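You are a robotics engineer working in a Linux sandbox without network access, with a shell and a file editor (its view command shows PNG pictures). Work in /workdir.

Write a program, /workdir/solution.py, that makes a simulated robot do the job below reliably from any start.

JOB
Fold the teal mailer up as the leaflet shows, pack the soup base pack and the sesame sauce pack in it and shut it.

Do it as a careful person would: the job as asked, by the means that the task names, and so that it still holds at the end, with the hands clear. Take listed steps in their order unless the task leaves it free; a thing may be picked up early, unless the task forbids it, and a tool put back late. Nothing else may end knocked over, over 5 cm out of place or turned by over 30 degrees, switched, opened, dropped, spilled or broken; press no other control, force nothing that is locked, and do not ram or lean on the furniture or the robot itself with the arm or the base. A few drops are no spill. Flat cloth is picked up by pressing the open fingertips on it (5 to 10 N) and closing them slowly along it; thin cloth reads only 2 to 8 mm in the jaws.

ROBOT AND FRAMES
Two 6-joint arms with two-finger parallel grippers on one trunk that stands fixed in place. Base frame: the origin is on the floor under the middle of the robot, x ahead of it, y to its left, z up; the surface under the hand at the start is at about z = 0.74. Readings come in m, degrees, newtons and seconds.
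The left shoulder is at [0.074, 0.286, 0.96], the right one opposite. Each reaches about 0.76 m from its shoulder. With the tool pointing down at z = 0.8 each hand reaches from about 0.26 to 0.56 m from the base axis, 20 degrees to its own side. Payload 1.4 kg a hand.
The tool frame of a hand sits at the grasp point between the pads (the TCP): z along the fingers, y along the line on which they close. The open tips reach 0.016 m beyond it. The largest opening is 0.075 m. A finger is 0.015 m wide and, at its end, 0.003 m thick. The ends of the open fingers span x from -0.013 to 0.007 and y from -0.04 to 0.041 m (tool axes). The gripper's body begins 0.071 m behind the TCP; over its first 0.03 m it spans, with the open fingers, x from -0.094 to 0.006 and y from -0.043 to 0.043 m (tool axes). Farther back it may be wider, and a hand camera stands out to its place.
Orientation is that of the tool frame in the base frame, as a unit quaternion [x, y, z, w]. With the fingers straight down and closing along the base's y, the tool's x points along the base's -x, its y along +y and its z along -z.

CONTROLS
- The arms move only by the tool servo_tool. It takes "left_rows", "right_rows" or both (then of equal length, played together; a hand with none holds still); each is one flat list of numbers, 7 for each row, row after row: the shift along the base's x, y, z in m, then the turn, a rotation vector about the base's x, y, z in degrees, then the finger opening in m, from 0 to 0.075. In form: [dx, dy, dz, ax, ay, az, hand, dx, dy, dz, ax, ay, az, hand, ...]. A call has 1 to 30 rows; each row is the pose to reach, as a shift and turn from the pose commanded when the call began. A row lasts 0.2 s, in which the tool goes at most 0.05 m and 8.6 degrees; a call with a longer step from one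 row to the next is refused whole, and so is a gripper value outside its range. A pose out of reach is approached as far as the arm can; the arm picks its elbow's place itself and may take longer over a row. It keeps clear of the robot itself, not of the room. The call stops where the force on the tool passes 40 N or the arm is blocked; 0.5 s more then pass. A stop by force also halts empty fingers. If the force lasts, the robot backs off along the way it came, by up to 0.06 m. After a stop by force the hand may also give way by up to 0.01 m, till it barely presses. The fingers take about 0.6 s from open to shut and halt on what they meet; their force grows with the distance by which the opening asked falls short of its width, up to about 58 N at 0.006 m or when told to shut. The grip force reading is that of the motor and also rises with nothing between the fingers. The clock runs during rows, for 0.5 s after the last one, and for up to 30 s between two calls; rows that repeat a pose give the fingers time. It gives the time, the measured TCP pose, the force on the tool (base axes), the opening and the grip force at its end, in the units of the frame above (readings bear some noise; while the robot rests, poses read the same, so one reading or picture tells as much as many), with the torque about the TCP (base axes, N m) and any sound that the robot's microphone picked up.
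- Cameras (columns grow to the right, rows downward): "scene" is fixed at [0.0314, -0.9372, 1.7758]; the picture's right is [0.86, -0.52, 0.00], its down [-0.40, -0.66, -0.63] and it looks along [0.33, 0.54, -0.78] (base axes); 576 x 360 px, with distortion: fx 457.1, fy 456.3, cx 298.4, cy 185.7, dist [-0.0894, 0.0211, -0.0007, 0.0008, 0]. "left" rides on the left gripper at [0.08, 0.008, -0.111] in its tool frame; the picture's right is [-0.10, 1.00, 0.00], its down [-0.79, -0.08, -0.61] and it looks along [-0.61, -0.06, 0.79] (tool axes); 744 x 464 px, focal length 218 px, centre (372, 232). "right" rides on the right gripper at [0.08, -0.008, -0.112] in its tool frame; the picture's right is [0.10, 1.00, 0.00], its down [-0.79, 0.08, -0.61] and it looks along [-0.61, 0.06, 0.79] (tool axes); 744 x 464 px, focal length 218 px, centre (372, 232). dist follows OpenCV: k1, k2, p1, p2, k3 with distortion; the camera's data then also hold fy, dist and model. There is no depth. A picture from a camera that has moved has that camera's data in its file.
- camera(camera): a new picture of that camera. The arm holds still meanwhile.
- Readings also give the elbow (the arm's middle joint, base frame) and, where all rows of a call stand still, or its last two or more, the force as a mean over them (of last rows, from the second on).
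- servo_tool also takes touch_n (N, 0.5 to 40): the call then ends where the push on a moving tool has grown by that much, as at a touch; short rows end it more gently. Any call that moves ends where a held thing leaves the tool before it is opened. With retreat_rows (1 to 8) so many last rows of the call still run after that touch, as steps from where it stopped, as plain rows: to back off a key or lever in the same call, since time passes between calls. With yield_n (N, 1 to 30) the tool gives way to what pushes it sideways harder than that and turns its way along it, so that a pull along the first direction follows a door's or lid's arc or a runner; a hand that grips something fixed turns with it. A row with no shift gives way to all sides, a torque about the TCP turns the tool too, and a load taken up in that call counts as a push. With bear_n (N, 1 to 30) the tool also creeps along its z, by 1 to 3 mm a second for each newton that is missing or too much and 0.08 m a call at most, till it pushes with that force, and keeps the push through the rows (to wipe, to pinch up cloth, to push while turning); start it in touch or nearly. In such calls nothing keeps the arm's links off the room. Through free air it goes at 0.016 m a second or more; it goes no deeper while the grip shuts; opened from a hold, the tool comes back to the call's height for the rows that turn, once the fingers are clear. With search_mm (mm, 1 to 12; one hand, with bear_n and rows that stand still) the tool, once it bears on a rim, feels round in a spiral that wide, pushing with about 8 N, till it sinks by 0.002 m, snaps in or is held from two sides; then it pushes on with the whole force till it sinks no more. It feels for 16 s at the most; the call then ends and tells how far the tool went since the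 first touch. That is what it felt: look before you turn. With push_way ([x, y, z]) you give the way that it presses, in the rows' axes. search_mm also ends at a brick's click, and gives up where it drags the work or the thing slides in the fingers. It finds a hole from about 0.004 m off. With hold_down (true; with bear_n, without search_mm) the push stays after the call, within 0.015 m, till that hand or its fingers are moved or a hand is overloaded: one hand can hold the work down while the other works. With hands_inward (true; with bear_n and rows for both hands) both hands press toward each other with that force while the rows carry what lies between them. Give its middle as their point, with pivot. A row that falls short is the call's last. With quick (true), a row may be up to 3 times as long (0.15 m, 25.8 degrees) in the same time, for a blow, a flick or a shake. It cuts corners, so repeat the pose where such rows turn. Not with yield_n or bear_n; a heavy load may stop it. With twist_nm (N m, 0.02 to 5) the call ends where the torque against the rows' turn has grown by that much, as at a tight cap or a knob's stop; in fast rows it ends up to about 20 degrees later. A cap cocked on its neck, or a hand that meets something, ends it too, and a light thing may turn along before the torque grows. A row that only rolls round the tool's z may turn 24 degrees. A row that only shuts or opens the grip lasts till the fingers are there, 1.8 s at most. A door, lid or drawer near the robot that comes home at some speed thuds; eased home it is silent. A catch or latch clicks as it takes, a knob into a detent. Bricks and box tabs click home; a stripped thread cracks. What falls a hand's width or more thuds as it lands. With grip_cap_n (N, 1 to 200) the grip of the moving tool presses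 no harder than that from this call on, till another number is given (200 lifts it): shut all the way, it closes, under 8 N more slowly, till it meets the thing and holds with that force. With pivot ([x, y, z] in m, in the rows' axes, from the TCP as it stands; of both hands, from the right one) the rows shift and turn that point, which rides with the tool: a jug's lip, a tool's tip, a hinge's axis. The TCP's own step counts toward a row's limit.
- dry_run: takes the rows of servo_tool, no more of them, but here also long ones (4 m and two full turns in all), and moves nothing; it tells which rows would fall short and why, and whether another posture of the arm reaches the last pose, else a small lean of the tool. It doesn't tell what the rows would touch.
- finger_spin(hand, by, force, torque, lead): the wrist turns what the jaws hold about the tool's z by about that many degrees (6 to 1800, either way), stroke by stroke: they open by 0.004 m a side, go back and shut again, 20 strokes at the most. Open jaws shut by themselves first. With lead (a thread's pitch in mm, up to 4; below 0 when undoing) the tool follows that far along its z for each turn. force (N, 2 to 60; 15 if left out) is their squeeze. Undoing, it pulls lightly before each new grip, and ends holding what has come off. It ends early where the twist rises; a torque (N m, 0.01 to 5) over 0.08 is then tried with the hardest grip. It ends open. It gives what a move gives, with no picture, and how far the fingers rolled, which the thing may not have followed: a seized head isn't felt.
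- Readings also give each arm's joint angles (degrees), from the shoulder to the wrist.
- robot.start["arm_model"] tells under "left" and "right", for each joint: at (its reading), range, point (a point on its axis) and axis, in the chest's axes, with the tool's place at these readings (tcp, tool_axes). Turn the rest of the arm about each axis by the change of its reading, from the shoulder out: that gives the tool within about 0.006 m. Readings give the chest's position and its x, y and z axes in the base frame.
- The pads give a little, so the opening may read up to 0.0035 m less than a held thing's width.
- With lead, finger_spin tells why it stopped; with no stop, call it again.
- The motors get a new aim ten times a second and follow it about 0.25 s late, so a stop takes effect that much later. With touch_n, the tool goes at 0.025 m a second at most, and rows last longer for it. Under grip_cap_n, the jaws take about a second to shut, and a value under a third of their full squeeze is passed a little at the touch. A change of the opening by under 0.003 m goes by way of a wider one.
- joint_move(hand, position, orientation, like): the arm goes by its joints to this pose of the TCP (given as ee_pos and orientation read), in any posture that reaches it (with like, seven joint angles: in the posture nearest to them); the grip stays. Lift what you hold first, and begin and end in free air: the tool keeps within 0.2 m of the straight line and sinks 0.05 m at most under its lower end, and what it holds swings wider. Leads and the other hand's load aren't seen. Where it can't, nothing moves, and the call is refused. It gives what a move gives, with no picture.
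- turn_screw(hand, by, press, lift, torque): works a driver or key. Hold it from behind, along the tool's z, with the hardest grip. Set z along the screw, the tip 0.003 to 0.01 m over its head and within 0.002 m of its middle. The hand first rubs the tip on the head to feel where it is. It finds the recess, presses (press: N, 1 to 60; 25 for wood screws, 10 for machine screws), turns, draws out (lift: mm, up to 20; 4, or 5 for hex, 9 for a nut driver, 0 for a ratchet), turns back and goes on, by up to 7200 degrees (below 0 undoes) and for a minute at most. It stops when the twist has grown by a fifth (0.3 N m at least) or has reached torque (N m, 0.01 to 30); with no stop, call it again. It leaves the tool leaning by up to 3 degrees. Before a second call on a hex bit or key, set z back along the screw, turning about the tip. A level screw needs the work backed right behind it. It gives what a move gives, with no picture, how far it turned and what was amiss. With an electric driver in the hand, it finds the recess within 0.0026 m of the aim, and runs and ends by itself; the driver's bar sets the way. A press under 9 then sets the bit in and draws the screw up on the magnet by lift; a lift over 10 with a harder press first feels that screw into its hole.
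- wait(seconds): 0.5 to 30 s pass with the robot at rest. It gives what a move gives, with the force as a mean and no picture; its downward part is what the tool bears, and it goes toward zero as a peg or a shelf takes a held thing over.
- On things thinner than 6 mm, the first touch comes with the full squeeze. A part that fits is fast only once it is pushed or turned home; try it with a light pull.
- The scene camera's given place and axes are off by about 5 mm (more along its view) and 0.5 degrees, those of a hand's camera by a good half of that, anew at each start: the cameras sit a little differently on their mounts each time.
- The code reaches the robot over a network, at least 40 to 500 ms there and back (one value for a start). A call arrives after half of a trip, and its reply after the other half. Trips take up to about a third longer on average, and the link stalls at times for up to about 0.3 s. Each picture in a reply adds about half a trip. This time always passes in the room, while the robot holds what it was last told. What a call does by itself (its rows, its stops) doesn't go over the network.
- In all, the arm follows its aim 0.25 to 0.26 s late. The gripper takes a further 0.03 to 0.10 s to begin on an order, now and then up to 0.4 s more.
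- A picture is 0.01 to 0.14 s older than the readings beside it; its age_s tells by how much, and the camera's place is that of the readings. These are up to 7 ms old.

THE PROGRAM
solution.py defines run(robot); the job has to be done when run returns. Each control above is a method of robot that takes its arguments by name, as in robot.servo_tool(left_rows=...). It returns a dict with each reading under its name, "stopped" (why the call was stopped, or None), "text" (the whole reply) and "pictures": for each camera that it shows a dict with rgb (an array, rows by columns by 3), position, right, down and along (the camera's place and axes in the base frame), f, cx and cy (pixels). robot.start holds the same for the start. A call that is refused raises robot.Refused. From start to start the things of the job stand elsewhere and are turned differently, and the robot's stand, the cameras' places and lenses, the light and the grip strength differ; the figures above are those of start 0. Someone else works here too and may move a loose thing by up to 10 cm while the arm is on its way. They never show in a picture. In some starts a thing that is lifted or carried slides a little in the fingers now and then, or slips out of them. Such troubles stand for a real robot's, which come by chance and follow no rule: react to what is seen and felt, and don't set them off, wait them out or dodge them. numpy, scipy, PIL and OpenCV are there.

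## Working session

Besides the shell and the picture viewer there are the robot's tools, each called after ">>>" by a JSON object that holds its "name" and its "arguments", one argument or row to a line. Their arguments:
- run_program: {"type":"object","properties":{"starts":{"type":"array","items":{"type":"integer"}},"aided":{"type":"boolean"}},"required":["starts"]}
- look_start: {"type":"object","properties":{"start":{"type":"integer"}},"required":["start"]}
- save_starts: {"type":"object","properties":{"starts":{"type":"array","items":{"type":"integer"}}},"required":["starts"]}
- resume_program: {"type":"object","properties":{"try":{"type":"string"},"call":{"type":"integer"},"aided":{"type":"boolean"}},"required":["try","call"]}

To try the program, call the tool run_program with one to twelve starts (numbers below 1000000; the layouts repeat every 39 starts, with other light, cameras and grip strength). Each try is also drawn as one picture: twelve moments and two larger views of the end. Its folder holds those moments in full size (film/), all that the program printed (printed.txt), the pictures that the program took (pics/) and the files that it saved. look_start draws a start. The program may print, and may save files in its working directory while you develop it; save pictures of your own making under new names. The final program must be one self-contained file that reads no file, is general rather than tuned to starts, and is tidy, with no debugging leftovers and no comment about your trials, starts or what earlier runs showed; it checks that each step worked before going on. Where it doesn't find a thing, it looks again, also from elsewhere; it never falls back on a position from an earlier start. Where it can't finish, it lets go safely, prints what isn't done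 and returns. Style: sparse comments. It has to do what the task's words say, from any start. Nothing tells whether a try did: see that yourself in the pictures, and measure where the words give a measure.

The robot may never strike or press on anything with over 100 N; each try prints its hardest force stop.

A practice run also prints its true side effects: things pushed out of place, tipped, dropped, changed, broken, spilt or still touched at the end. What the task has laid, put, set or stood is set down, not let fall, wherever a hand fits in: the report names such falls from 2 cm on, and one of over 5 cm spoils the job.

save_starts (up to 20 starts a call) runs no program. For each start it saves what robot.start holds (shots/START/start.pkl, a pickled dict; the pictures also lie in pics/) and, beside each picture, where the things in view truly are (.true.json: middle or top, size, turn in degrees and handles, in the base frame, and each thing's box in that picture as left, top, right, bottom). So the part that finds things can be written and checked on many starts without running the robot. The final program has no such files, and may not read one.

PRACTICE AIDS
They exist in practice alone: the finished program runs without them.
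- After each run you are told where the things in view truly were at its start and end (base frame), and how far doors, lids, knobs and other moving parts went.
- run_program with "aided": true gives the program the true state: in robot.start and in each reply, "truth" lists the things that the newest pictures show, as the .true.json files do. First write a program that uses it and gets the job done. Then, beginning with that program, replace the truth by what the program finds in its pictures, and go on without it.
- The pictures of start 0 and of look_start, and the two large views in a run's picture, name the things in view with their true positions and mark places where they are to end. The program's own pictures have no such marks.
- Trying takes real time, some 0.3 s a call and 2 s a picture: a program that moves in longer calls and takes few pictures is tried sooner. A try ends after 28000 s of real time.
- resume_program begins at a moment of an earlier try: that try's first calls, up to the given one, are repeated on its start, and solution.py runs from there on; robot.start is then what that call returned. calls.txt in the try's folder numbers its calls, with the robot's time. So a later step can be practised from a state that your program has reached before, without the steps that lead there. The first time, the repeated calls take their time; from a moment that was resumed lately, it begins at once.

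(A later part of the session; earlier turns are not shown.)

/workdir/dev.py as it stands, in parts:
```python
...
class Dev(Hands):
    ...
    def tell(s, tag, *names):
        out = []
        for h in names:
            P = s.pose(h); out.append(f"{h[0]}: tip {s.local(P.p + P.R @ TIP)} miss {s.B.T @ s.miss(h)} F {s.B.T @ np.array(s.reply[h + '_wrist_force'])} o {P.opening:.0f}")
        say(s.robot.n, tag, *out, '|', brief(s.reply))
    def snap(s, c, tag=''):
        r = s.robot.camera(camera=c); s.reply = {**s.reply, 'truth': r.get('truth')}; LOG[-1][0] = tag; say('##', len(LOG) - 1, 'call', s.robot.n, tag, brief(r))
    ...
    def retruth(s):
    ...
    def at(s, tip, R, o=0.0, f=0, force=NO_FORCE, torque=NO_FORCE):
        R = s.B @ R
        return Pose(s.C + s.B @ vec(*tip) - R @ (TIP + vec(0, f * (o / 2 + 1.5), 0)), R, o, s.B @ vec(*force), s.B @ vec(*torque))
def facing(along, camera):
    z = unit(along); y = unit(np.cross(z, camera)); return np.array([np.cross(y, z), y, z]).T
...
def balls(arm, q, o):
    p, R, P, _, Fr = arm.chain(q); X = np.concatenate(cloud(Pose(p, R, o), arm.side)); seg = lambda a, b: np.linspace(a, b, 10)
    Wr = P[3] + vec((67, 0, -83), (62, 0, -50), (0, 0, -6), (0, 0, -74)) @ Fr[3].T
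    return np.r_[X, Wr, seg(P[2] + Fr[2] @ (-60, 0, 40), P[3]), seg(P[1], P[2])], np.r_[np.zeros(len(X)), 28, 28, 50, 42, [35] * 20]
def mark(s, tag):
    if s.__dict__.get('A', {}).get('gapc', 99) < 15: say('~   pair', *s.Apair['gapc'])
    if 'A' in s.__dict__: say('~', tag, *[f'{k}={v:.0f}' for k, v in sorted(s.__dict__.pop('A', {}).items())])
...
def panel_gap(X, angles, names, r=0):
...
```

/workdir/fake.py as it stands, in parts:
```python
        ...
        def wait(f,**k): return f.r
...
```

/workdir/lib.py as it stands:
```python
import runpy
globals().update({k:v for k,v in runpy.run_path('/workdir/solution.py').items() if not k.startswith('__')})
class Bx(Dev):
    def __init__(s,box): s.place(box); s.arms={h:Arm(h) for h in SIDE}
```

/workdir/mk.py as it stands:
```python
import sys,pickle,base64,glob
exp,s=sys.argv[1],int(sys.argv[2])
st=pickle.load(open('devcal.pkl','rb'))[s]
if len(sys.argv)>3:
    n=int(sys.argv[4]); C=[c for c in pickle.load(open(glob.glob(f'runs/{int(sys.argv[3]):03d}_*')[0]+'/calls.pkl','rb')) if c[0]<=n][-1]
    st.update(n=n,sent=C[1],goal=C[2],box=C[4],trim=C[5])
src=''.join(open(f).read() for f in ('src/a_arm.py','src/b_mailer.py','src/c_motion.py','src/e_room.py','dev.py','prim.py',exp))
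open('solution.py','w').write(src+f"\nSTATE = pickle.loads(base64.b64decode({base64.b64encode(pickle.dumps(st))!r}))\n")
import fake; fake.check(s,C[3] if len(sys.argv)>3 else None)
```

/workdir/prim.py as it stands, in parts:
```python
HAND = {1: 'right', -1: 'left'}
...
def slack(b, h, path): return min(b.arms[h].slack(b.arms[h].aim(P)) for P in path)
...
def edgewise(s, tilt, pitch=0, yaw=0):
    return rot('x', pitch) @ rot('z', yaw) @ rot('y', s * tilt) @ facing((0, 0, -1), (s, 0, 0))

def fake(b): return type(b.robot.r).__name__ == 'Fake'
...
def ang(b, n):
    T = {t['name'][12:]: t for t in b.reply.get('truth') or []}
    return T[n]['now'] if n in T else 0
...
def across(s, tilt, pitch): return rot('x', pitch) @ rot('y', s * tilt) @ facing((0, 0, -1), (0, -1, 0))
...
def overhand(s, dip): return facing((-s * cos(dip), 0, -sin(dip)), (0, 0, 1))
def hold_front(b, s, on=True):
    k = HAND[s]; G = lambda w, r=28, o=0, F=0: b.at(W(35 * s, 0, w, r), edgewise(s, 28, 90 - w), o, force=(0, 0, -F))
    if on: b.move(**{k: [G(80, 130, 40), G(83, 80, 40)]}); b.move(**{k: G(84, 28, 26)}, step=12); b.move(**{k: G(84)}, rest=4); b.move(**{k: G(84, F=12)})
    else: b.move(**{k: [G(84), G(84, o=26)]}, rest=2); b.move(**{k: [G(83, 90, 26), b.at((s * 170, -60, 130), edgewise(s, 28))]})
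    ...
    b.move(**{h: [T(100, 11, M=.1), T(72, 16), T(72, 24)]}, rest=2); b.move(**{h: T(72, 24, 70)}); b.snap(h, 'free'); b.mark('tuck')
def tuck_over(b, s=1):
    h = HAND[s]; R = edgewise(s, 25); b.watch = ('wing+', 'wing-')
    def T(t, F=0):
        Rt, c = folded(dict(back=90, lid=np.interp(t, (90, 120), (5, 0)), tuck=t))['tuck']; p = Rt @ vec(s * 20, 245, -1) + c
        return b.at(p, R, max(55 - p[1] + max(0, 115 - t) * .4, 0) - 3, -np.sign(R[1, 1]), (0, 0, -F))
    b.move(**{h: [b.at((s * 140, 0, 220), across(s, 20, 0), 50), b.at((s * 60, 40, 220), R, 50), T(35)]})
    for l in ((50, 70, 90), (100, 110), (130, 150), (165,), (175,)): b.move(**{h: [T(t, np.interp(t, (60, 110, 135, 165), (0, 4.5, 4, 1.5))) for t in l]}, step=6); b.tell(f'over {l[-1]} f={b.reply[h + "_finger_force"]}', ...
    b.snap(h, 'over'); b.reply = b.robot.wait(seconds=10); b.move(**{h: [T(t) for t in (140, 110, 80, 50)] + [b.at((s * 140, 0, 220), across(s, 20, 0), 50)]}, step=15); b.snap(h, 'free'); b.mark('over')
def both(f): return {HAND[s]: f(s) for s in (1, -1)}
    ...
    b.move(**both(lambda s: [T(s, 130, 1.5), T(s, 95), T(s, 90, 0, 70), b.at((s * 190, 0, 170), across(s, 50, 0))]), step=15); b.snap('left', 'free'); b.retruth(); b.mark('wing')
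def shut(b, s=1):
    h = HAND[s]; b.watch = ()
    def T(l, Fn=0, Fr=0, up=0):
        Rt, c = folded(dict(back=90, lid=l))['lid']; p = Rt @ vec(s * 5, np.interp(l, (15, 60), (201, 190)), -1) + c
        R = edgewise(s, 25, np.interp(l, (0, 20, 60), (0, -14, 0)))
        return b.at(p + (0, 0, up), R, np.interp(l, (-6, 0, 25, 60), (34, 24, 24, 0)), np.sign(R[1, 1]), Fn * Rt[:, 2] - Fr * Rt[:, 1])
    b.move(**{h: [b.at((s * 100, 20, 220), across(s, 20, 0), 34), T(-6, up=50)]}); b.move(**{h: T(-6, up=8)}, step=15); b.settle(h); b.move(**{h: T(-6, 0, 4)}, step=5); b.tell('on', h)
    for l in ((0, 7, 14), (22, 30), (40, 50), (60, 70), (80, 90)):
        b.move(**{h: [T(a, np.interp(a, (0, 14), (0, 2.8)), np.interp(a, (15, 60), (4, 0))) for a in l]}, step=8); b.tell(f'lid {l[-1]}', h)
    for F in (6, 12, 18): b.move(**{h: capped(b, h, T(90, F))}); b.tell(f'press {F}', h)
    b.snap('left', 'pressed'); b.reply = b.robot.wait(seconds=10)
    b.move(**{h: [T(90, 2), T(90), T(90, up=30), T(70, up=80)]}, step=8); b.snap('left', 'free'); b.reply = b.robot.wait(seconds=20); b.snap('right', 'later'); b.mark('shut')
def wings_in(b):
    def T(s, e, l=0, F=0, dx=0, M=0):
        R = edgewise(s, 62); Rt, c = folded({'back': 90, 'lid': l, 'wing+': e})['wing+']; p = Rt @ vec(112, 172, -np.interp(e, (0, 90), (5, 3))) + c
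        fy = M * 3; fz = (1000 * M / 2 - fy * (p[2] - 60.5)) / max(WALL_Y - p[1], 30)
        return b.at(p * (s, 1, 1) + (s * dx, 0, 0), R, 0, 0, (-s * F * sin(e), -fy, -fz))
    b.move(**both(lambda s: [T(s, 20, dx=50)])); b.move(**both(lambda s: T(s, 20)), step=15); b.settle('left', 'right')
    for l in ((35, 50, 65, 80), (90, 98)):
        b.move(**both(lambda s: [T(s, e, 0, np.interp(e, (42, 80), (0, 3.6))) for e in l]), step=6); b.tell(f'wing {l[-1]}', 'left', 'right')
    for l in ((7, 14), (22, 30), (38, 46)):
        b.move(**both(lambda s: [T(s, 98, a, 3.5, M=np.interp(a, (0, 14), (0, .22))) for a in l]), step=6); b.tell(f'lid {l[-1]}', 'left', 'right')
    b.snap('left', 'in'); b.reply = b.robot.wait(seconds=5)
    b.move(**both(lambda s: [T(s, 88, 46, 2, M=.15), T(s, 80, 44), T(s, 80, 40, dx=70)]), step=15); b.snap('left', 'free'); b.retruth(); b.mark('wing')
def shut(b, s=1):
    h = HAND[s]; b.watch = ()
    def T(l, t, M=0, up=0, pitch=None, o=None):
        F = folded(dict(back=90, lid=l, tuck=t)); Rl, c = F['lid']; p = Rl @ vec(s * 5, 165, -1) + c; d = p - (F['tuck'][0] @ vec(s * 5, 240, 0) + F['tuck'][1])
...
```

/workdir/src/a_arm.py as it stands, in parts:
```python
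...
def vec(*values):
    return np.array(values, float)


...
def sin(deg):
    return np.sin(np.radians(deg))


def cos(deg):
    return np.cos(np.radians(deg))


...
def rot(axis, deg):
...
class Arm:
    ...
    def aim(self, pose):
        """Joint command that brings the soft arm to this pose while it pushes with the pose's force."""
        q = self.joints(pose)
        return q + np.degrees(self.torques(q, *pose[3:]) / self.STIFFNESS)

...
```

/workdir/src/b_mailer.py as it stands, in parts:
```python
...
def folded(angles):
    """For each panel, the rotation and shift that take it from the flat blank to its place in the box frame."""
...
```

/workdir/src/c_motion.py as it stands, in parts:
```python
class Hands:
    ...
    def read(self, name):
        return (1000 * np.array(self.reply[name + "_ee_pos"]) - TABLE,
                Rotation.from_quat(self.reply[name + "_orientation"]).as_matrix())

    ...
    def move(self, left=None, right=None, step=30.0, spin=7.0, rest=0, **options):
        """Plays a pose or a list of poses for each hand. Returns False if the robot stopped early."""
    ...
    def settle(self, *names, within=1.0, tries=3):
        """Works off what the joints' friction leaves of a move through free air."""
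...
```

View /workdir/v/a.png

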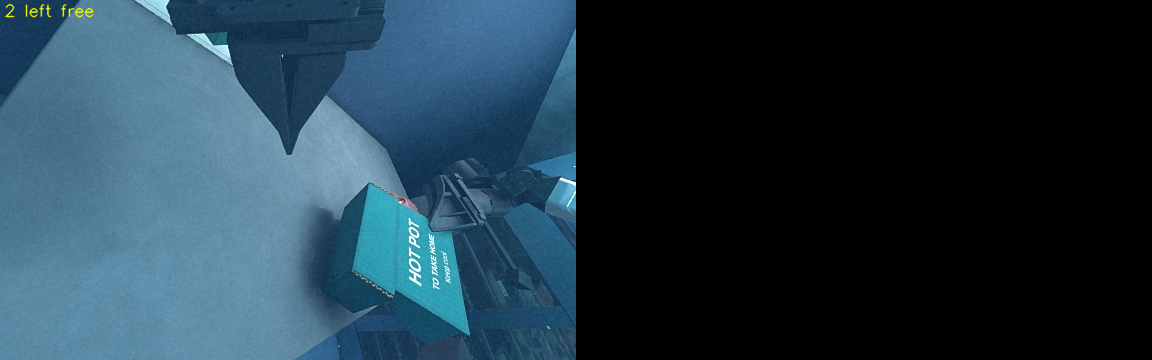

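```bash
cd /workdir && python3 - <<'E'
s=open('prim.py').read()
a=s.index('def wings_in(b):'); c=s.rindex('def shut(b, s=1):')
s=s[:a]+'''def wings_in(b):
    def T(s, e, l=0, F=0, dx=0, M=0, o=None):
        R = rot('z', s * 4) @ facing((-s * cos(18), 0, -sin(18)), rot('x', l) @ vec(0, 0, 1)); Rl = rot('x', l)
        Rt, c = folded({'back': 90, 'lid': l, 'wing+': e})['wing+']; p = Rt @ vec(112, 175, -np.interp(e, (0, 90), (5, 1))) + c
        gap = 35 * sin(e) + 1 + max(0, 110 - e) * .4; p = p + Rl[:, 1] * (gap + 3)
        return b.at(p * (s, 1, 1) + (s * dx, 0, 0), R, gap if o is None else o, np.sign(R[:, 1] @ Rl[:, 1]), vec(-s * F * sin(e), 0, 0) + M / .22 * Rl @ vec(0, -1.7, -np.interp(l, (14, 50), (3.5, 1))))
    b.move(**both(lambda s: [b.at((s * 180, 20, 150), across(s, 60, 0), 40), T(s, 20, dx=50)])); b.move(**both(lambda s: T(s, 20)), step=15); b.settle('left', 'right')
    for l in ((35, 50, 65, 80, 90, 105), (120,)):
        b.move(**both(lambda s: [T(s, e, 0, np.interp(e, (42, 80), (0, 3.5))) for e in l]), step=6); b.tell(f'wing {l[-1]}', 'left', 'right')
    for l in ((7, 14), (22, 30), (38, 46), (54,)):
        b.move(**both(lambda s: [T(s, 120, a, 3.3, M=np.interp(a, (0, 14), (0, .22))) for a in l]), step=6); b.tell(f'lid {l[-1]}', 'left', 'right')
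    b.snap('left', 'in'); b.reply = b.robot.wait(seconds=5)
    b.move(**both(lambda s: [T(s, 100, 54, 2, M=.2), T(s, 85, 52), T(s, 85, 50, dx=25), T(s, 85, 40, dx=90)]), step=8); b.snap('left', 'free'); b.retruth(); b.mark('wing')
    b.move(**both(lambda s: [b.at((s * 190, 0, 170), across(s, 50, 0), 40)]))
'''+s[c:]
open('prim.py','w').write(s)
E
cat > e9.py <<'E'
def main(b):
    b.snap('left'); b.retruth(); wings_in(b)
    if ang(b,'lid')>20 or fake(b): shut(b)
    b.snap('scene')
E
python3 mk.py e9.py 38 62 305
```

```text
~ wing gap=120 gapc=103 lbody=24 lcam=118 loff=-21 lslack=16 lx=313 rbody=24 rcam=117 roff=-19 rslack=15 rx=291
~ shut gap=114 gapc=116 lbody=47 lcam=159 loff=-0 lslack=23 lx=369 rbody=47 rcam=127 roff=-47 rslack=14 rx=258
fake ok
```

>>> {"name": "resume_program", "arguments": {
  "try": "062_start38",
  "call": 305,
  "aided": true
}}

```text
start 38: the program ran to its end; ended at 648 s after 18 calls; force stops 0; side effects: none; picture: runs/064_start38/film.png
truly, at the start (base frame, m): teal mailer middle [0.376, -0.141, 0.741], turned -92.0 degrees; soup base pack middle [0.367, 0.159, 0.748], turned 19.0 degrees; teal mailer inside top [0.38, -0.141, 0.743], turned -92.0 degrees; sesame sauce pack middle [0.517, 0.159, 0.748], turned 48.0 degrees; teal mailer right front ear middle [0.292, -0.245, 0.741], turned to -0.0 degrees (shut 90.0, open 0.0); teal mailer right outer wall middle [0.371, -0.259, 0.741], turned to -0.0 degrees (shut 90.0, open 0.0); teal mailer front wall middle [0.295, -0.137, 0.741], turned to 0.0 degrees (shut 90.0, open 0.0); teal mailer right wall top middle [0.37, -0.291, 0.741], turned to -0.0 degrees (shut 90.0, open 0.0); teal mailer right inner wall middle [0.368, -0.323, 0.741],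 turned to -0.0 degrees (shut 90.0, open 0.0); teal mailer right back ear middle [0.451, -0.251, 0.741], turned to 0.0 degrees (shut 90.0, open 0.0); teal mailer back wall middle [0.457, -0.144, 0.741], turned to -0.0 degrees (shut 90.0, open 0.0); teal mailer left front ear middle [0.301, -0.03, 0.741], turned to -0.0 degrees (shut 90.0, open 0.0); teal mailer left outer wall middle [0.381, -0.023, 0.741], turned to -0.0 degrees (shut 90.0, open 0.0); teal mailer right lid wing middle [0.532, -0.246, 0.741], turned to 0.0 degrees (shut 90.0, open 0.0); teal mailer left back ear middle [0.46, -0.036, 0.741], turned to 0.0 degrees (shut 90.0, open 0.0); teal mailer lid middle [0.536, -0.147, 0.741], turned to -0.0 degrees (shut 90.0, open 0.0)
truly, at the end (base frame, m): teal mailer middle [0.337, -0.007, 0.741], turned -96.0 degrees; teal mailer inside top [0.341, -0.007, 0.743], turned -96.0 degrees; sesame sauce pack middle [0.333, -0.003, 0.768], turned -95.0 degrees; teal mailer right lid wing middle [0.357, -0.1, 0.849], turned to 49.8 degrees (shut 90.0, open 0.0); teal mailer left lid wing middle [0.369, 0.068, 0.848], turned to 89.7 degrees (shut 90.0, open 0.0); teal mailer right wall top middle [0.329, -0.092, 0.801], turned to 78.8 degrees (shut 90.0, open 0.0); teal mailer left wall top middle [0.346, 0.078, 0.801], turned to 79.8 degrees (shut 90.0, open 0.0); teal mailer right outer wall middle [0.329, -0.095, 0.771], turned to 89.6 degrees (shut 90.0, open 0.0); teal mailer right inner wall middle [0.329, -0.088, 0.773], turned to 100.4 degrees (shut 90.0, open 0.0); teal mailer left outer wall middle [0.346, 0.081, 0.771], turned to 89.6 degrees (shut 90.0, open 0.0); teal mailer right front ear middle [0.297, -0.088, 0.772], turned to 89.4 degrees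 (shut 90.0, open 0.0); teal mailer left inner wall middle [0.345, 0.074, 0.773], turned to 99.4 degrees (shut 90.0, open 0.0); teal mailer left front ear middle [0.313, 0.081, 0.772], turned to 89.4 degrees (shut 90.0, open 0.0); teal mailer tuck flap middle [0.352, -0.008, 0.905], turned to 73.4 degrees (shut 90.0, open 0.0); teal mailer lid middle [0.382, -0.011, 0.85], turned to 4.3 degrees (shut 90.0, open 0.0); teal mailer back wall middle [0.388, -0.012, 0.771], turned to 91.3 degrees (shut 90.0, open 0.0)
truly, parts that move: teal mailer right front ear turns from 90 (shut) to 0 (open) degrees: -0 at the start, -0 to 89.4 on the way, 89.4 at the end; teal mailer right outer wall turns from 90 (shut) to 0 (open) degrees: -0 at the start, -0 to 89.6 on the way, 89.6 at the end; teal mailer front wall turns from 90 (shut) to 0 (open) degrees: 0 at the start, 0 to 0 on the way, 0 at the end; teal mailer right wall top turns from 90 (shut) to 0 (open) degrees: -0 at the start, -0 to 78.8 on the way, 78.8 at the end; teal mailer right inner wall turns from 90 (shut) to 0 (open) degrees: -0 at the start, -0 to 101 on the way, 100.4 at the end; teal mailer right back ear turns from 90 (shut) to 0 (open) degrees: 0 at the start, 0 to 89.5 on the way, 89.5 at the end; teal mailer back wall turns from 90 (shut) to 0 (open) degrees: -0 at the start, -0 to 91.3 on the way, 91.3 at the end; teal mailer left front ear turns from 90 (shut) to 0 (open) degrees: -0 at the start, -0 to 89.4 on the way, 89.4 at the end
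```

```bash
cd /workdir && ./ll 1 2 3 4 5 7
```

```text
## 0 call 306 box=[378,-36,741],-95,0 llw=43 rlw=43 tf=74
box [378. -35.7] -95.2
312 wing 105 l: tip [-70. 37.4 128.2] miss [1.7 0.4 3.2] F [-3.2 6.6 -2.6] o 37 r: tip [71. 39. 128.1] miss [-0.7 2. 3.1] F [3. 1.6 -0.5] o 37 | box=[374,-30,741],-94,0 llw=109 rlw=90 tf=74
313 wing 120 l: tip [-61.5 38.2 129.6] miss [1.4 1. 4.6] F [-1.3 1.5 -1.7] o 31 r: tip [61.8 38. 128.5] miss [-1. 0.8 3.5] F [2.4 1.2 0.2] o 32 | box=[373,-20,741],-94,0 bw=87 llw=136 rlw=90 tf=74
314 lid 14 l: tip [-61.2 23. 116.9] miss [3. 0.9 -2.7] F [-2.1 0.8 1.3] o 31 r: tip [63.2 22.3 112.2] miss [-1. 0.2 -7.4] F [1.6 1.1 1.6] o 32 | box=[371,-19,741],-95,0 l=9 llw=136 rlw=84 tf=74
315 lid 30 l: tip [-63. 10.7 108.7] miss [2.4 3.5 -0.6] F [-0.8 1.2 0.9] o 31 r: tip [64. 8.7 103.9] miss [-1.4 1.6 -5.4] F [1.7 2.4 -0.6] o 32 | box=[363,-16,741],-96,0 l=12 llw=138 rlw=76 tf=74
316 lid 46 l: tip [-63.9 -1. 103.1] miss [2.5 3.3 7.9] F [-1.6 1.4 4.3] o 32 r: tip [64.6 -3.3 93.6] miss [-1.8 1. -1.7] F [1.9 0.3 1.8] o 32 | box=[350,-13,741],-96,0 l=14 llw=148 rlw=69 tf=74
317 lid 54 l: tip [-63. -4.6 100.6] miss [3.7 3.9 13.4] F [-0.1 3.4 3.2] o 32 r: tip [64.9 -8. 86.4] miss [-1.8 0.5 -0.8] F [0.6 -0.8 -1.2] o 32 | box=[344,-12,741],-98,0 l=16 llw=151 rlw=68 tf=74
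## 1 call 318 in box=[344,-12,741],-98,0 l=16 llw=151 rlw=68 tf=74
## 2 call 321 free box=[337,-7,741],-96,0 l=4 llw=90 rlw=50 tf=73
box [337.3 -7. ] -95.6
## 3 call 323 box=[337,-7,741],-96,0 l=4 llw=90 rlw=50 tf=73
```

```bash
cd /workdir && cat > /tmp/s.py <<'E'
import sys; sys.path.insert(0,'/workdir')
from lib import *
from scipy.spatial.distance import cdist
for box in ((375,-39,-95),(375,0,-90),(400,0,-90)):
 b=Bx(box)
 for s in (1,-1):
  h,k=HAND[s],HAND[-s]
  H=b.at((-s*52,51.5,195),facing((s*cos(27),0,-sin(27)),(0,0,1)))
  Y,ry=balls(b.arms[k],b.arms[k].aim(H),0)
  for tilt in (50,58,66):
    o=[]
    for e in (0,45,90,120,135,150):
        Rt, c = folded({'back': 89, 'wing+': e})['wing+']; R = rot('z', -s * e) @ edgewise(s, tilt)
        P=b.at((Rt @ vec(106, 168, 1.5) + c) * (s, 1, 1), R, 0); q=b.arms[h].aim(P); X,r=balls(b.arms[h],q,0)
        g=panel_gap((X-b.C)@b.B,{'back':89,'front':83,'outer+':90,'outer-':90,'wing-' if s>0 else 'wing+':88},('lid','tuck','front','outer-' if s>0 else 'outer+','wing-' if s>0 else 'wing+'),r)
        o.append(f"{e}: s{b.arms[h].slack(q):.0f} g{(cdist(X,Y)-r[:,None]-ry).min():.0f} {min(g,key=g.get)}{min(g.values()):.0f} x{(X[:,0]-r)[X[:,2]-r<135].min(initial=999):.0f}")
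    print(box,s,tilt,*o,sep=' | ')
E
python3 /tmp/s.py
```

```text
(375, -39, -95) | 1 | 50 | 0: s39 g146 lid22 x397 | 45: s32 g126 lid18 x275 | 90: s40 g89 lid20 x237 | 120: s39 g59 tuck13 x255 | 135: s18 g21 tuck5 x282 | 150: s-2 g-8 tuck-1 x318
(375, -39, -95) | 1 | 58 | 0: s31 g162 lid23 x394 | 45: s24 g141 lid19 x249 | 90: s33 g95 lid21 x202 | 120: s30 g53 lid16 x226 | 135: s11 g14 tuck12 x259 | 150: s-10 g-18 tuck0 x303
(375, -39, -95) | 1 | 66 | 0: s22 g171 lid24 x394 | 45: s17 g154 lid21 x251 | 90: s27 g102 lid22 x205 | 120: s22 g57 lid17 x229 | 135: s1 g17 front11 x261 | 150: s-21 g-18 tuck-1 x304
(375, -39, -95) | -1 | 50 | 0: s40 g147 lid22 x438 | 45: s45 g127 lid18 x310 | 90: s53 g90 lid19 x252 | 120: s39 g59 tuck13 x256 | 135: s22 g25 tuck5 x275 | 150: s-8 g-6 tuck-1 x305
(375, -39, -95) | -1 | 58 | 0: s31 g163 lid23 x438 | 45: s37 g142 lid19 x287 | 90: s45 g96 lid20 x217 | 120: s31 g57 lid16 x225 | 135: s17 g12 lid12 x249 | 150: s-21 g-10 tuck-0 x285
(375, -39, -95) | -1 | 66 | 0: s23 g169 lid24 x435 | 45: s30 g154 lid20 x289 | 90: s38 g103 lid21 x220 | 120: s23 g57 lid17 x227 | 135: s9 g15 front12 x251 | 150: s-35 g-14 tuck5 x281
(375, 0, -90) | 1 | 50 | 0: s39 g146 lid22 x420 | 45: s38 g126 lid18 x292 | 90: s46 g89 lid19 x246 | 120: s39 g59 tuck13 x255 | 135: s20 g23 tuck5 x278 | 150: s-1 g-7 tuck-1 x311
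(375, 0, -90) | 1 | 58 | 0: s31 g162 lid23 x420 | 45: s30 g141 lid19 x268 | 90: s39 g95 lid20 x211 | 120: s30 g54 lid16 x225 | 135: s14 g13 tuck12 x253 | 150: s-11 g-14 tuck0 x294
(375, 0, -90) | 1 | 66 | 0: s23 g170 lid24 x420 | 45: s23 g154 lid20 x269 | 90: s32 g103 lid22 x214 | 120: s22 g56 lid17 x227 | 135: s4 g16 front11 x255 | 150: s-25 g-21 tuck-1 x295
(375, 0, -90) | -1 | 50 | 0: s39 g146 lid22 x420 | 45: s38 g126 lid18 x292 | 90: s46 g89 lid19 x246 | 120: s39 g59 tuck13 x255 | 135: s20 g23 tuck5 x278 | 150: s-1 g-7 tuck-1 x311
(375, 0, -90) | -1 | 58 | 0: s31 g162 lid23 x420 | 45: s30 g141 lid19 x268 | 90: s39 g95 lid20 x211 | 120: s30 g54 lid16 x225 | 135: s14 g13 tuck12 x253 | 150: s-11 g-14 tuck0 x294
(375, 0, -90) | -1 | 66 | 0: s23 g170 lid24 x420 | 45: s23 g154 lid20 x269 | 90: s32 g103 lid22 x214 | 120: s22 g56 lid17 x227 | 135: s4 g16 front11 x255 | 150: s-25 g-21 tuck-1 x295
(400, 0, -90) | 1 | 50 | 0: s39 g147 lid22 x445 | 45: s44 g126 lid18 x317 | 90: s50 g89 lid19 x271 | 120: s39 g59 tuck13 x281 | 135: s24 g25 tuck5 x303 | 150: s-3 g-7 tuck-1 x337
(400, 0, -90) | 1 | 58 | 0: s31 g162 lid23 x445 | 45: s36 g141 lid19 x293 | 90: s43 g95 lid20 x236 | 120: s31 g57 lid16 x250 | 135: s18 g11 lid12 x279 | 150: s-14 g-10 tuck0 x319
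(400, 0, -90) | 1 | 66 | 0: s23 g170 lid24 x445 | 45: s29 g154 lid20 x295 | 90: s36 g103 lid21 x239 | 120: s23 g57 lid17 x253 | 135: s10 g15 front12 x281 | 150: s-33 g-24 tuck-1 x320
(400, 0, -90) | -1 | 50 | 0: s39 g147 lid22 x445 | 45: s44 g126 lid18 x317 | 90: s50 g89 lid19 x271 | 120: s39 g59 tuck13 x281 | 135: s24 g25 tuck5 x303 | 150: s-3 g-7 tuck-1 x337
(400, 0, -90) | -1 | 58 | 0: s31 g162 lid23 x445 | 45: s36 g141 lid19 x293 | 90: s43 g95 lid20 x236 | 120: s31 g57 lid16 x250 | 135: s18 g11 lid12 x279 | 150: s-14 g-10 tuck0 x319
(400, 0, -90) | -1 | 66 | 0: s23 g170 lid24 x445 | 45: s29 g154 lid20 x295 | 90: s36 g103 lid21 x239 | 120: s23 g57 lid17 x253 | 135: s10 g15 front12 x281 | 150: s-33 g-24 tuck-1 x320
```

```bash
cd /workdir && python3 - <<'E'
s=open('prim.py').read()
a=s.index('def tuck_over(b, s=1):'); c=s.rindex('def shut(b, s=1):')
open('old/lidtries.py','w').write(s[a:c])
s=s[:a]+'''def wing(b, s):
    h = HAND[s]; b.folds = dict(front=85, back=88, lid=2, tuck=70); b.watch = ('tuck',)
    def T(e, o=0, out=0, M=0):
        Rt, c = folded({'back': 88, 'wing+': e})['wing+']; R = rot('z', -s * e) @ edgewise(s, 60)
        return b.at((Rt @ vec(103, 166, 1.5) + c) * (s, 1, 1) - out * R[:, 2], R, o, torque=(0, 0, -s * M))
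    b.move(**{h: T(0, 40, 90)}); b.move(**{h: T(0, 40)}, step=15); b.move(**{h: T(0)}, rest=4)
    b.move(**{h: [T(e, M=.13) for e in (20, 40, 60, 76)]}, spin=5); b.tell('bent', h); b.reply = b.robot.wait(seconds=5)
    b.move(**{h: [T(60, M=.06), T(40), T(40, 24)]}, rest=2); b.move(**{h: [T(40, 24, 60), T(10, 24, 100)]}); b.snap(h, 'free'); b.retruth(); b.mark('bend')
    def T(e, F=0, dx=0, o=None):
        R = rot('z', s * 4) @ overhand(s, 20); Rt, c = folded({'back': 90, 'wing+': e})['wing+']; p = Rt @ vec(112, 165, -np.interp(e, (0, 90), (5, 1))) + c
        return b.at(p * (s, 1, 1) + (s * dx, 0, 0), R, 52 - p[1] + max(0, 115 - e) * .3, -np.sign(R[1, 1]), (-s * F * sin(e), 0, 0))
    b.move(**{h: [b.at((s * 180, 20, 150), across(s, 60, 0), 40), T(20, 0, 50)]}); b.move(**{h: T(20)}, step=15)
    for l in ((35, 50, 65, 80), (90, 105), (120, 135, 155)):
        b.move(**{h: [T(e, np.interp(e, (38, 80), (0, 3.7))) for e in l]}, step=6); b.tell(f'wing {l[-1]}', h)
    b.snap(h, 'over'); b.reply = b.robot.wait(seconds=10); O = lambda x: b.at((s * x, 26, 118), rot('z', s * 4) @ overhand(s, 20), 70)
    b.move(**{h: [T(130, 1.5), T(100), O(85)]}, step=8, rest=2); b.move(**{h: [O(150), b.at((s * 190, 0, 170), across(s, 50, 0), 70)]}); b.snap(h, 'free'); b.retruth(); b.mark('wing')
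'''+s[c:]
open('prim.py','w').write(s)
E
cat > e9.py <<'E'
def main(b):
    b.snap('right'); b.retruth(); wing(b,1); hold_front(b,-1,False); b.retruth(); hold_front(b,1); wing(b,-1); hold_front(b,1,False); b.snap('left'); b.retruth()
    if min(ang(b,'left lid wing'),ang(b,'right lid wing'))>82 or fake(b): shut(b)
    b.snap('scene')
E
python3 mk.py e9.py 38 60 292
```

```text
~ bend gap=42 gapc=73 r:tuck=4 rbody=133 rcam=80 roff=-3 rslack=11 rx=201
~ wing gap=64 gapc=97 rbody=51 rcam=124 roff=-7 rslack=12 rx=305
~ bend gap=42 gapc=65 l:tuck=4 lbody=89 lcam=79 loff=-54 lslack=21 lx=224 rbody=89 rcam=79 roff=-48 rslack=27 rx=236
~ wing gap=64 gapc=73 lbody=51 lcam=124 loff=-6 lslack=13 lx=354
~ shut gap=104 gapc=106 rbody=89 rcam=79 roff=-48 rslack=16 rx=240
fake ok
```

>>> {"name": "resume_program", "arguments": {
  "try": "060_start38",
  "call": 292,
  "aided": true
}}

```text
start 38: the program ran to its end; ended at 775 s after 65 calls; force stops 0; side effects: none; picture: runs/065_start38/film.png
truly, at the start (base frame, m): teal mailer middle [0.376, -0.141, 0.741], turned -92.0 degrees; soup base pack middle [0.367, 0.159, 0.748], turned 19.0 degrees; teal mailer inside top [0.38, -0.141, 0.743], turned -92.0 degrees; sesame sauce pack middle [0.517, 0.159, 0.748], turned 48.0 degrees; teal mailer right front ear middle [0.292, -0.245, 0.741], turned to -0.0 degrees (shut 90.0, open 0.0); teal mailer right outer wall middle [0.371, -0.259, 0.741], turned to -0.0 degrees (shut 90.0, open 0.0); teal mailer front wall middle [0.295, -0.137, 0.741], turned to 0.0 degrees (shut 90.0, open 0.0); teal mailer right wall top middle [0.37, -0.291, 0.741], turned to -0.0 degrees (shut 90.0, open 0.0); teal mailer right inner wall middle [0.368, -0.323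, 0.741], turned to -0.0 degrees (shut 90.0, open 0.0); teal mailer right back ear middle [0.451, -0.251, 0.741], turned to 0.0 degrees (shut 90.0, open 0.0); teal mailer back wall middle [0.457, -0.144, 0.741], turned to -0.0 degrees (shut 90.0, open 0.0); teal mailer left front ear middle [0.301, -0.03, 0.741], turned to -0.0 degrees (shut 90.0, open 0.0); teal mailer left outer wall middle [0.381, -0.023, 0.741], turned to -0.0 degrees (shut 90.0, open 0.0); teal mailer right lid wing middle [0.532, -0.246, 0.741], turned to 0.0 degrees (shut 90.0, open 0.0); teal mailer left back ear middle [0.46, -0.036, 0.741], turned to 0.0 degrees (shut 90.0, open 0.0); teal mailer lid middle [0.536, -0.147, 0.741], turned to -0.0 degrees (shut 90.0, open 0.0)
truly, at the end (base frame, m): teal mailer middle [0.381, -0.015, 0.741], turned -92.0 degrees; soup base pack middle [0.38, -0.013, 0.751], turned -93.0 degrees; teal mailer inside top [0.385, -0.015, 0.743], turned -92.0 degrees; sesame sauce pack middle [0.376, -0.012, 0.768], turned -92.0 degrees; teal mailer tuck flap middle [0.415, -0.016, 0.913], turned to 62.7 degrees (shut 90.0, open 0.0); teal mailer right lid wing middle [0.411, -0.093, 0.852], turned to 90.2 degrees (shut 90.0, open 0.0); teal mailer lid middle [0.436, -0.017, 0.85], turned to -1.3 degrees (shut 90.0, open 0.0); teal mailer right wall top middle [0.377, -0.1, 0.801], turned to 78.1 degrees (shut 90.0, open 0.0); teal mailer front wall middle [0.326, -0.012, 0.771], turned to 83.6 degrees (shut 90.0, open 0.0); teal mailer left lid wing middle [0.417, 0.061, 0.852], turned to 90.9 degrees (shut 90.0, open 0.0); teal mailer right front ear middle [0.345, -0.098, 0.772], turned to 89.4 degrees (shut 90.0, open 0.0); teal mailer right inner wall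 middle [0.378, -0.096, 0.773], turned to 101.0 degrees (shut 90.0, open 0.0); teal mailer right outer wall middle [0.377, -0.103, 0.771], turned to 89.6 degrees (shut 90.0, open 0.0); teal mailer right back ear middle [0.407, -0.101, 0.77], turned to 89.4 degrees (shut 90.0, open 0.0); teal mailer left wall top middle [0.384, 0.071, 0.801], turned to 79.6 degrees (shut 90.0, open 0.0); teal mailer back wall middle [0.433, -0.017, 0.771], turned to 88.8 degrees (shut 90.0, open 0.0)
truly, parts that move: teal mailer right front ear turns from 90 (shut) to 0 (open) degrees: -0 at the start, -0 to 89.4 on the way, 89.4 at the end; teal mailer right outer wall turns from 90 (shut) to 0 (open) degrees: -0 at the start, -0 to 89.6 on the way, 89.6 at the end; teal mailer front wall turns from 90 (shut) to 0 (open) degrees: 0 at the start, 0 to 84.2 on the way, 83.6 at the end; teal mailer right wall top turns from 90 (shut) to 0 (open) degrees: -0 at the start, -0 to 78.3 on the way, 78.1 at the end; teal mailer right inner wall turns from 90 (shut) to 0 (open) degrees: -0 at the start, -0 to 101 on the way, 101 at the end; teal mailer right back ear turns from 90 (shut) to 0 (open) degrees: 0 at the start, 0 to 89.4 on the way, 89.4 at the end; teal mailer back wall turns from 90 (shut) to 0 (open) degrees: -0 at the start, -0 to 89 on the way, 88.8 at the end; teal mailer left front ear turns from 90 (shut) to 0 (open) degrees: -0 at the start, -0 to 89.4 on the way, 89.4 at the end
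```

```bash
cd /workdir && ./ll 7 8 9 10 11 12
```

```text
## 0 call 293 box=[375,-37,741],-94,0 bw=87 fw=83
box [375.3 -37.3] -93.8
297 bent r: tip [83.6 27.8 114.9] miss [0.4 -2.5 -1.9] F [2. -1.8 4.3] o 2 | box=[375,-38,741],-94,0 fw=83 l=4 rlw=76
## 1 call 301 free box=[374,-38,741],-94,0 bw=86 fw=83 rlw=42
box [374.4 -38. ] -94.2
304 wing 80 r: tip [81.1 40.8 112.7] miss [-3.2 -0.7 -2.3] F [1.7 1.3 -1.4] o 45 | box=[374,-38,742],-95,0 bw=86 fw=83 rlw=84 tf=74
305 wing 105 r: tip [68.1 38.4 113.6] miss [-0.8 0.9 -1.4] F [3.3 1.6 -1.7] o 38 | box=[374,-38,742],-95,0 bw=86 fw=84 l=3 rlw=104 tf=74
306 wing 155 r: tip [46.9 45.5 114.6] miss [1.3 0.8 -0.4] F [1. -0.4 -2.2] o 16 | box=[374,-37,742],-95,0 bw=89 fw=83 rlw=156 tf=73
## 2 call 307 over box=[374,-37,741],-95,0 fw=83 rlw=149 tf=73
## 3 call 311 free box=[374,-37,741],-95,0 bw=89 fw=84
box [374.2 -37.2] -94.9
box [374.3 -37.3] -94.9
321 bent l: tip [-84.7 26.7 116.1] miss [-1.4 -3.5 -0.8] F [-0.4 -0.6 0.6] o 2 | box=[373,-38,742],-96,0 fw=84 l=4 llw=75 tf=73
## 4 call 325 free box=[373,-37,741],-95,0 bw=84 fw=84 llw=41 rlw=92
box [373. -37.] -95.3
328 wing 80 l: tip [-83.9 39.7 112.8] miss [0.4 -1.8 -2.2] F [0.6 -3.8 1.3] o 45 | box=[373,-37,742],-96,0 fw=84 llw=80
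329 wing 105 l: tip [-71.5 39.5 113.8] miss [-2.6 2. -1.2] F [-6.2 5.4 -2. ] o 38 | box=[373,-37,742],-96,0 fw=84 l=5 llw=96 tf=73
330 wing 155 l: tip [-51.5 46.5 114.9] miss [-5.9 1.8 -0.1] F [-2.2 4.6 0. ] o 20 | box=[374,-38,742],-96,0 fw=84 llw=142 tf=73
## 5 call 331 over box=[374,-38,742],-96,0 fw=84 llw=142 tf=73
## 6 call 335 free box=[374,-38,741],-96,0 bw=89 fw=84 llw=91 rlw=92
box [374. -38.] -95.8
## 7 call 338 box=[374,-38,741],-96,0 fw=84 llw=91 rlw=92 tf=73
box [374. -37.9] -96.4
340 on r: tip [13.3 -34.6 89.1] miss [8.3 -12.3 -14.6] F [-2. 2.3 1.7] o 63 | box=[378,-14,741],-93,0 bw=89 fw=84 llw=91 rlw=92 tf=138
## 8 call 341 on box=[378,-14,741],-93,0 bw=89 fw=84 llw=91 rlw=92 tf=138
342 lid (52, 100) r: tip [18.4 -35.9 79. ] miss [13.4 -19.1 -19. ] F [-0.1 0.7 0.2] o 51 | box=[378,-14,741],-93,0 bw=89 fw=84 llw=91 rlw=92 tf=122
343 lid (54, 112) r: tip [17.9 -35.4 74.5] miss [12.9 -20.2 -19.8] F [-0.3 -0.5 0.5] o 45 | box=[381,-15,741],-92,0 bw=89 fw=84 llw=91 rlw=92 tf=103
344 lid (66, 112) r: tip [20.2 -41. 58.1] miss [15.2 -20.7 -21.6] F [-0.6 1.6 -0.2] o 45 | box=[381,-15,741],-92,0 bw=89 fw=84 llw=91 rlw=92 tf=79
345 lid (75, 110) r: tip [21.8 -43.3 45.8] miss [16.8 -20.6 -22.5] F [-0.8 1.1 -0.2] o 46 | box=[381,-15,741],-92,0 bw=89 fw=84 llw=91 rlw=92
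## 9 call 346 in box=[381,-15,741],-92,0 bw=89 fw=84 llw=91 rlw=92
347 loose r: tip [19.3 -50.8 60.2] miss [14.3 -12.1 -18. ] F [-1.3 0.4 -1.1] o 72 | box=[381,-15,741],-92,0 bw=89 fw=84 llw=91 rlw=92 tf=79
348 press 0.5 r: tip [20. -49.9 46.8] miss [15. -9.5 -20.1] F [0.6 1. 1.9] o 72 | box=[381,-15,741],-92,0 bw=89 fw=84 llw=91 rlw=91
349 press 0.7 r: tip [24.1 -53.4 41.6] miss [19.1 -13. -25.4] F [-2.1 0.7 1.5] o 72 | box=[381,-15,741],-92,0 bw=89 fw=84 llw=91 rlw=90
350 press 0.9 r: tip [25.1 -52.2 41.2] miss [20.1 -11.8 -25.8] F [-1. 1.6 3.7] o 72 | box=[381,-15,741],-92,0 bw=89 fw=84 llw=91 rlw=90
## 10 call 351 pressed box=[381,-15,741],-92,0 bw=89 fw=84 llw=91 rlw=90
## 11 call 354 free box=[381,-15,741],-92,0 bw=89 fw=84 llw=91 rlw=90 tf=63
## 12 call 356 later box=[381,-15,741],-92,0 bw=89 fw=84 llw=91 rlw=90 tf=63
## 13 call 357 box=[381,-15,741],-92,0 bw=89 fw=84 llw=91 rlw=90 tf=63
```

```bash
cd /workdir && cat >> prim.py <<'E'
def lean(b, s=1):
    h = HAND[s]; b.watch = ()
    def T(l, Fn=0, Fr=0, up=0):
        Rt, c = folded(dict(back=90, lid=l))['lid']; p = Rt @ vec(s * 5, np.interp(l, (15, 60), (196, 185)), -1) + c
        R = edgewise(s, 22, np.interp(l, (0, 25, 60), (-12, 12, 0)))
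        return b.at(p + (0, 0, up), R, np.interp(l, (-6, 0), (40, 30)), np.sign(R[1, 1]), Fn * Rt[:, 2] - Fr * Rt[:, 1])
    b.move(**{h: [b.at((s * 120, 20, 220), edgewise(s, 25), 40), T(-6, up=60)]}); b.move(**{h: T(-6, up=32)}, step=15); b.settle(h); b.move(**{h: T(-6, 0, 4)}, step=5); b.tell('on', h)
    for l in ((0, 7, 14), (22, 30), (40, 50), (62,)):
        b.move(**{h: [T(a, np.interp(a, (0, 14), (0, 2.2)), np.interp(a, (20, 50), (3.5, 1))) for a in l]}, step=8); b.tell(f'lid {l[-1]}', h)
    b.reply = b.robot.wait(seconds=8); b.move(**{h: [T(45, 1), T(25), T(15, up=40)]}, step=12); b.snap('left', 'leant'); b.retruth(); b.mark('lean')
E
cat > e9.py <<'E'
def main(b):
    b.snap('left'); b.retruth(); lean(b)
    if ang(b,'lid')>22 or fake(b): shut(b)
    b.snap('scene')
E
python3 mk.py e9.py 38 65 338
```

```text
EXC
File "/workdir/solution.py", line 790, in main
b.snap('left'); b.retruth(); lean(b)
File "/workdir/solution.py", line 785, in lean
b.move(**{h: [b.at((s * 120, 20, 220), edgewise(s, 25), 40), T(-6, up=60)]}); b.move(**{h: T(-6, up=32)}, step=15); b.settle(h); b.move(**{h: T(-6, 0, 4)}, step=5); b.tel
File "/workdir/solution.py", line 296, in move
raise Failed(f"the {name} hand cannot reach {np.round(pose.p)} {np.round(q)}")
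<run_path>.Failed: the right hand cannot reach [418. -53. 225.] [ 29.  45.  46.  88.  65. -53.]
```

>>> {"name": "resume_program", "arguments": {
  "try": "065_start38",
  "call": 338,
  "aided": true
}}

```text
start 38: the program ran to its end; ended at 711 s after 1 calls; force stops 0; side effects: none; picture: runs/066_start38/film.png
truly, at the start (base frame, m): teal mailer middle [0.376, -0.141, 0.741], turned -92.0 degrees; soup base pack middle [0.367, 0.159, 0.748], turned 19.0 degrees; teal mailer inside top [0.38, -0.141, 0.743], turned -92.0 degrees; sesame sauce pack middle [0.517, 0.159, 0.748], turned 48.0 degrees; teal mailer right front ear middle [0.292, -0.245, 0.741], turned to -0.0 degrees (shut 90.0, open 0.0); teal mailer right outer wall middle [0.371, -0.259, 0.741], turned to -0.0 degrees (shut 90.0, open 0.0); teal mailer front wall middle [0.295, -0.137, 0.741], turned to 0.0 degrees (shut 90.0, open 0.0); teal mailer right wall top middle [0.37, -0.291, 0.741], turned to -0.0 degrees (shut 90.0, open 0.0); teal mailer right inner wall middle [0.368, -0.323, 0.741], turned to -0.0 degrees (shut 90.0, open 0.0); teal mailer right back ear middle [0.451, -0.251, 0.741], turned to 0.0 degrees (shut 90.0, open 0.0); teal mailer back wall middle [0.457, -0.144, 0.741], turned to -0.0 degrees (shut 90.0, open 0.0); teal mailer left front ear middle [0.301, -0.03, 0.741], turned to -0.0 degrees (shut 90.0, open 0.0); teal mailer left outer wall middle [0.381, -0.023, 0.741], turned to -0.0 degrees (shut 90.0, open 0.0); teal mailer right lid wing middle [0.532, -0.246, 0.741], turned to 0.0 degrees (shut 90.0, open 0.0); teal mailer left back ear middle [0.46, -0.036, 0.741], turned to 0.0 degrees (shut 90.0, open 0.0); teal mailer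 lid middle [0.536, -0.147, 0.741], turned to -0.0 degrees (shut 90.0, open 0.0)
truly, at the end (base frame, m): teal mailer middle [0.374, -0.038, 0.741], turned -96.0 degrees; teal mailer inside top [0.378, -0.038, 0.743], turned -96.0 degrees; sesame sauce pack middle [0.37, -0.034, 0.768], turned -96.0 degrees; teal mailer right wall top middle [0.365, -0.123, 0.801], turned to 78.1 degrees (shut 90.0, open 0.0); teal mailer right lid wing middle [0.396, -0.117, 0.851], turned to 91.6 degrees (shut 90.0, open 0.0); teal mailer right front ear middle [0.333, -0.119, 0.772], turned to 89.4 degrees (shut 90.0, open 0.0); teal mailer left lid wing middle [0.413, 0.035, 0.851], turned to 91.0 degrees (shut 90.0, open 0.0); teal mailer right outer wall middle [0.364, -0.126, 0.771], turned to 89.6 degrees (shut 90.0, open 0.0); teal mailer right inner wall middle [0.365, -0.119, 0.773], turned to 101.0 degrees (shut 90.0, open 0.0); teal mailer left wall top middle [0.383, 0.047, 0.801], turned to 79.6 degrees (shut 90.0, open 0.0); teal mailer left outer wall middle [0.384, 0.05, 0.771], turned to 89.6 degrees (shut 90.0, open 0.0); teal mailer left inner wall middle [0.383, 0.043, 0.773], turned to 99.6 degrees (shut 90.0, open 0.0); teal mailer left front ear middle [0.351, 0.05, 0.772], turned to 89.4 degrees (shut 90.0, open 0.0); teal mailer tuck flap middle [0.401, -0.041, 0.908], turned to 73.1 degrees (shut 90.0, open 0.0); teal mailer front wall middle [0.32, -0.032, 0.771], turned to 83.6 degrees (shut 90.0, open 0.0); teal mailer lid middle [0.426, -0.044, 0.85], turned to 1.3 degrees (shut 90.0, open 0.0)
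truly, parts that move: teal mailer right front ear turns from 90 (shut) to 0 (open) degrees: -0 at the start, -0 to 89.4 on the way, 89.4 at the end; teal mailer right outer wall turns from 90 (shut) to 0 (open) degrees: -0 at the start, -0 to 89.6 on the way, 89.6 at the end; teal mailer front wall turns from 90 (shut) to 0 (open) degrees: 0 at the start, 0 to 84.2 on the way, 83.6 at the end; teal mailer right wall top turns from 90 (shut) to 0 (open) degrees: -0 at the start, -0 to 78.3 on the way, 78.1 at the end; teal mailer right inner wall turns from 90 (shut) to 0 (open) degrees: -0 at the start, -0 to 101 on the way, 101 at the end; teal mailer right back ear turns from 90 (shut) to 0 (open) degrees: 0 at the start, 0 to 89.4 on the way, 89.4 at the end; teal mailer back wall turns from 90 (shut) to 0 (open) degrees: -0 at the start, -0 to 89 on the way, 89 at the end; teal mailer left front ear turns from 90 (shut) to 0 (open) degrees: -0 at the start, -0 to 89.4 on the way, 89.4 at the end
```

```bash
cd /workdir && ./ll 1 2 3 4 5 6
```

```text
## 0 call 339 box=[374,-38,741],-96,0 llw=91 rlw=92 tf=73
box [374. -38.] -96.4
EXC
File "solution.py", line 790, in main
b.snap('left'); b.retruth(); lean(b)
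File "solution.py", line 785, in lean
b.move(**{h: [b.at((s * 120, 20, 220), edgewise(s, 25), 40), T(-6, up=60)]}); b.move(**{h: T(-6, up=32)}, step=15); b.settle(h); b.move(**{h: T(-6, 0, 4)}, step=5); b.tel
File "solution.py", line 296, in move
raise Failed(f"the {name} hand cannot reach {np.round(pose.p)} {np.round(q)}")
<run_path>.Failed: the right hand cannot reach [418. -53. 225.] [29. 45. 46. 88. 65. -53.]
```

View /workdir/v/a.png

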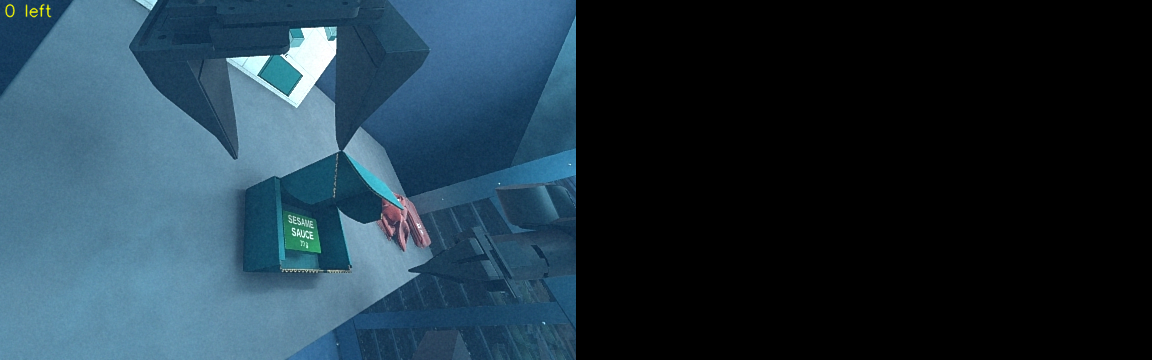

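```bash
cd /workdir && sed -i 's/np.interp(l, (0, 25, 60), (-12, 12, 0)))/np.interp(l, (0, 25, 60), (-9, 12, 0)) + up \/ 5)/' prim.py && python3 mk.py e9.py 38 65 338
```

```text
~ lean gap=108 gapc=113 rbody=166 rcam=165 roff=-21 rslack=19 rx=311
~ shut gap=105 gapc=107 rbody=112 rcam=127 roff=-47 rslack=15 rx=255
fake ok
```

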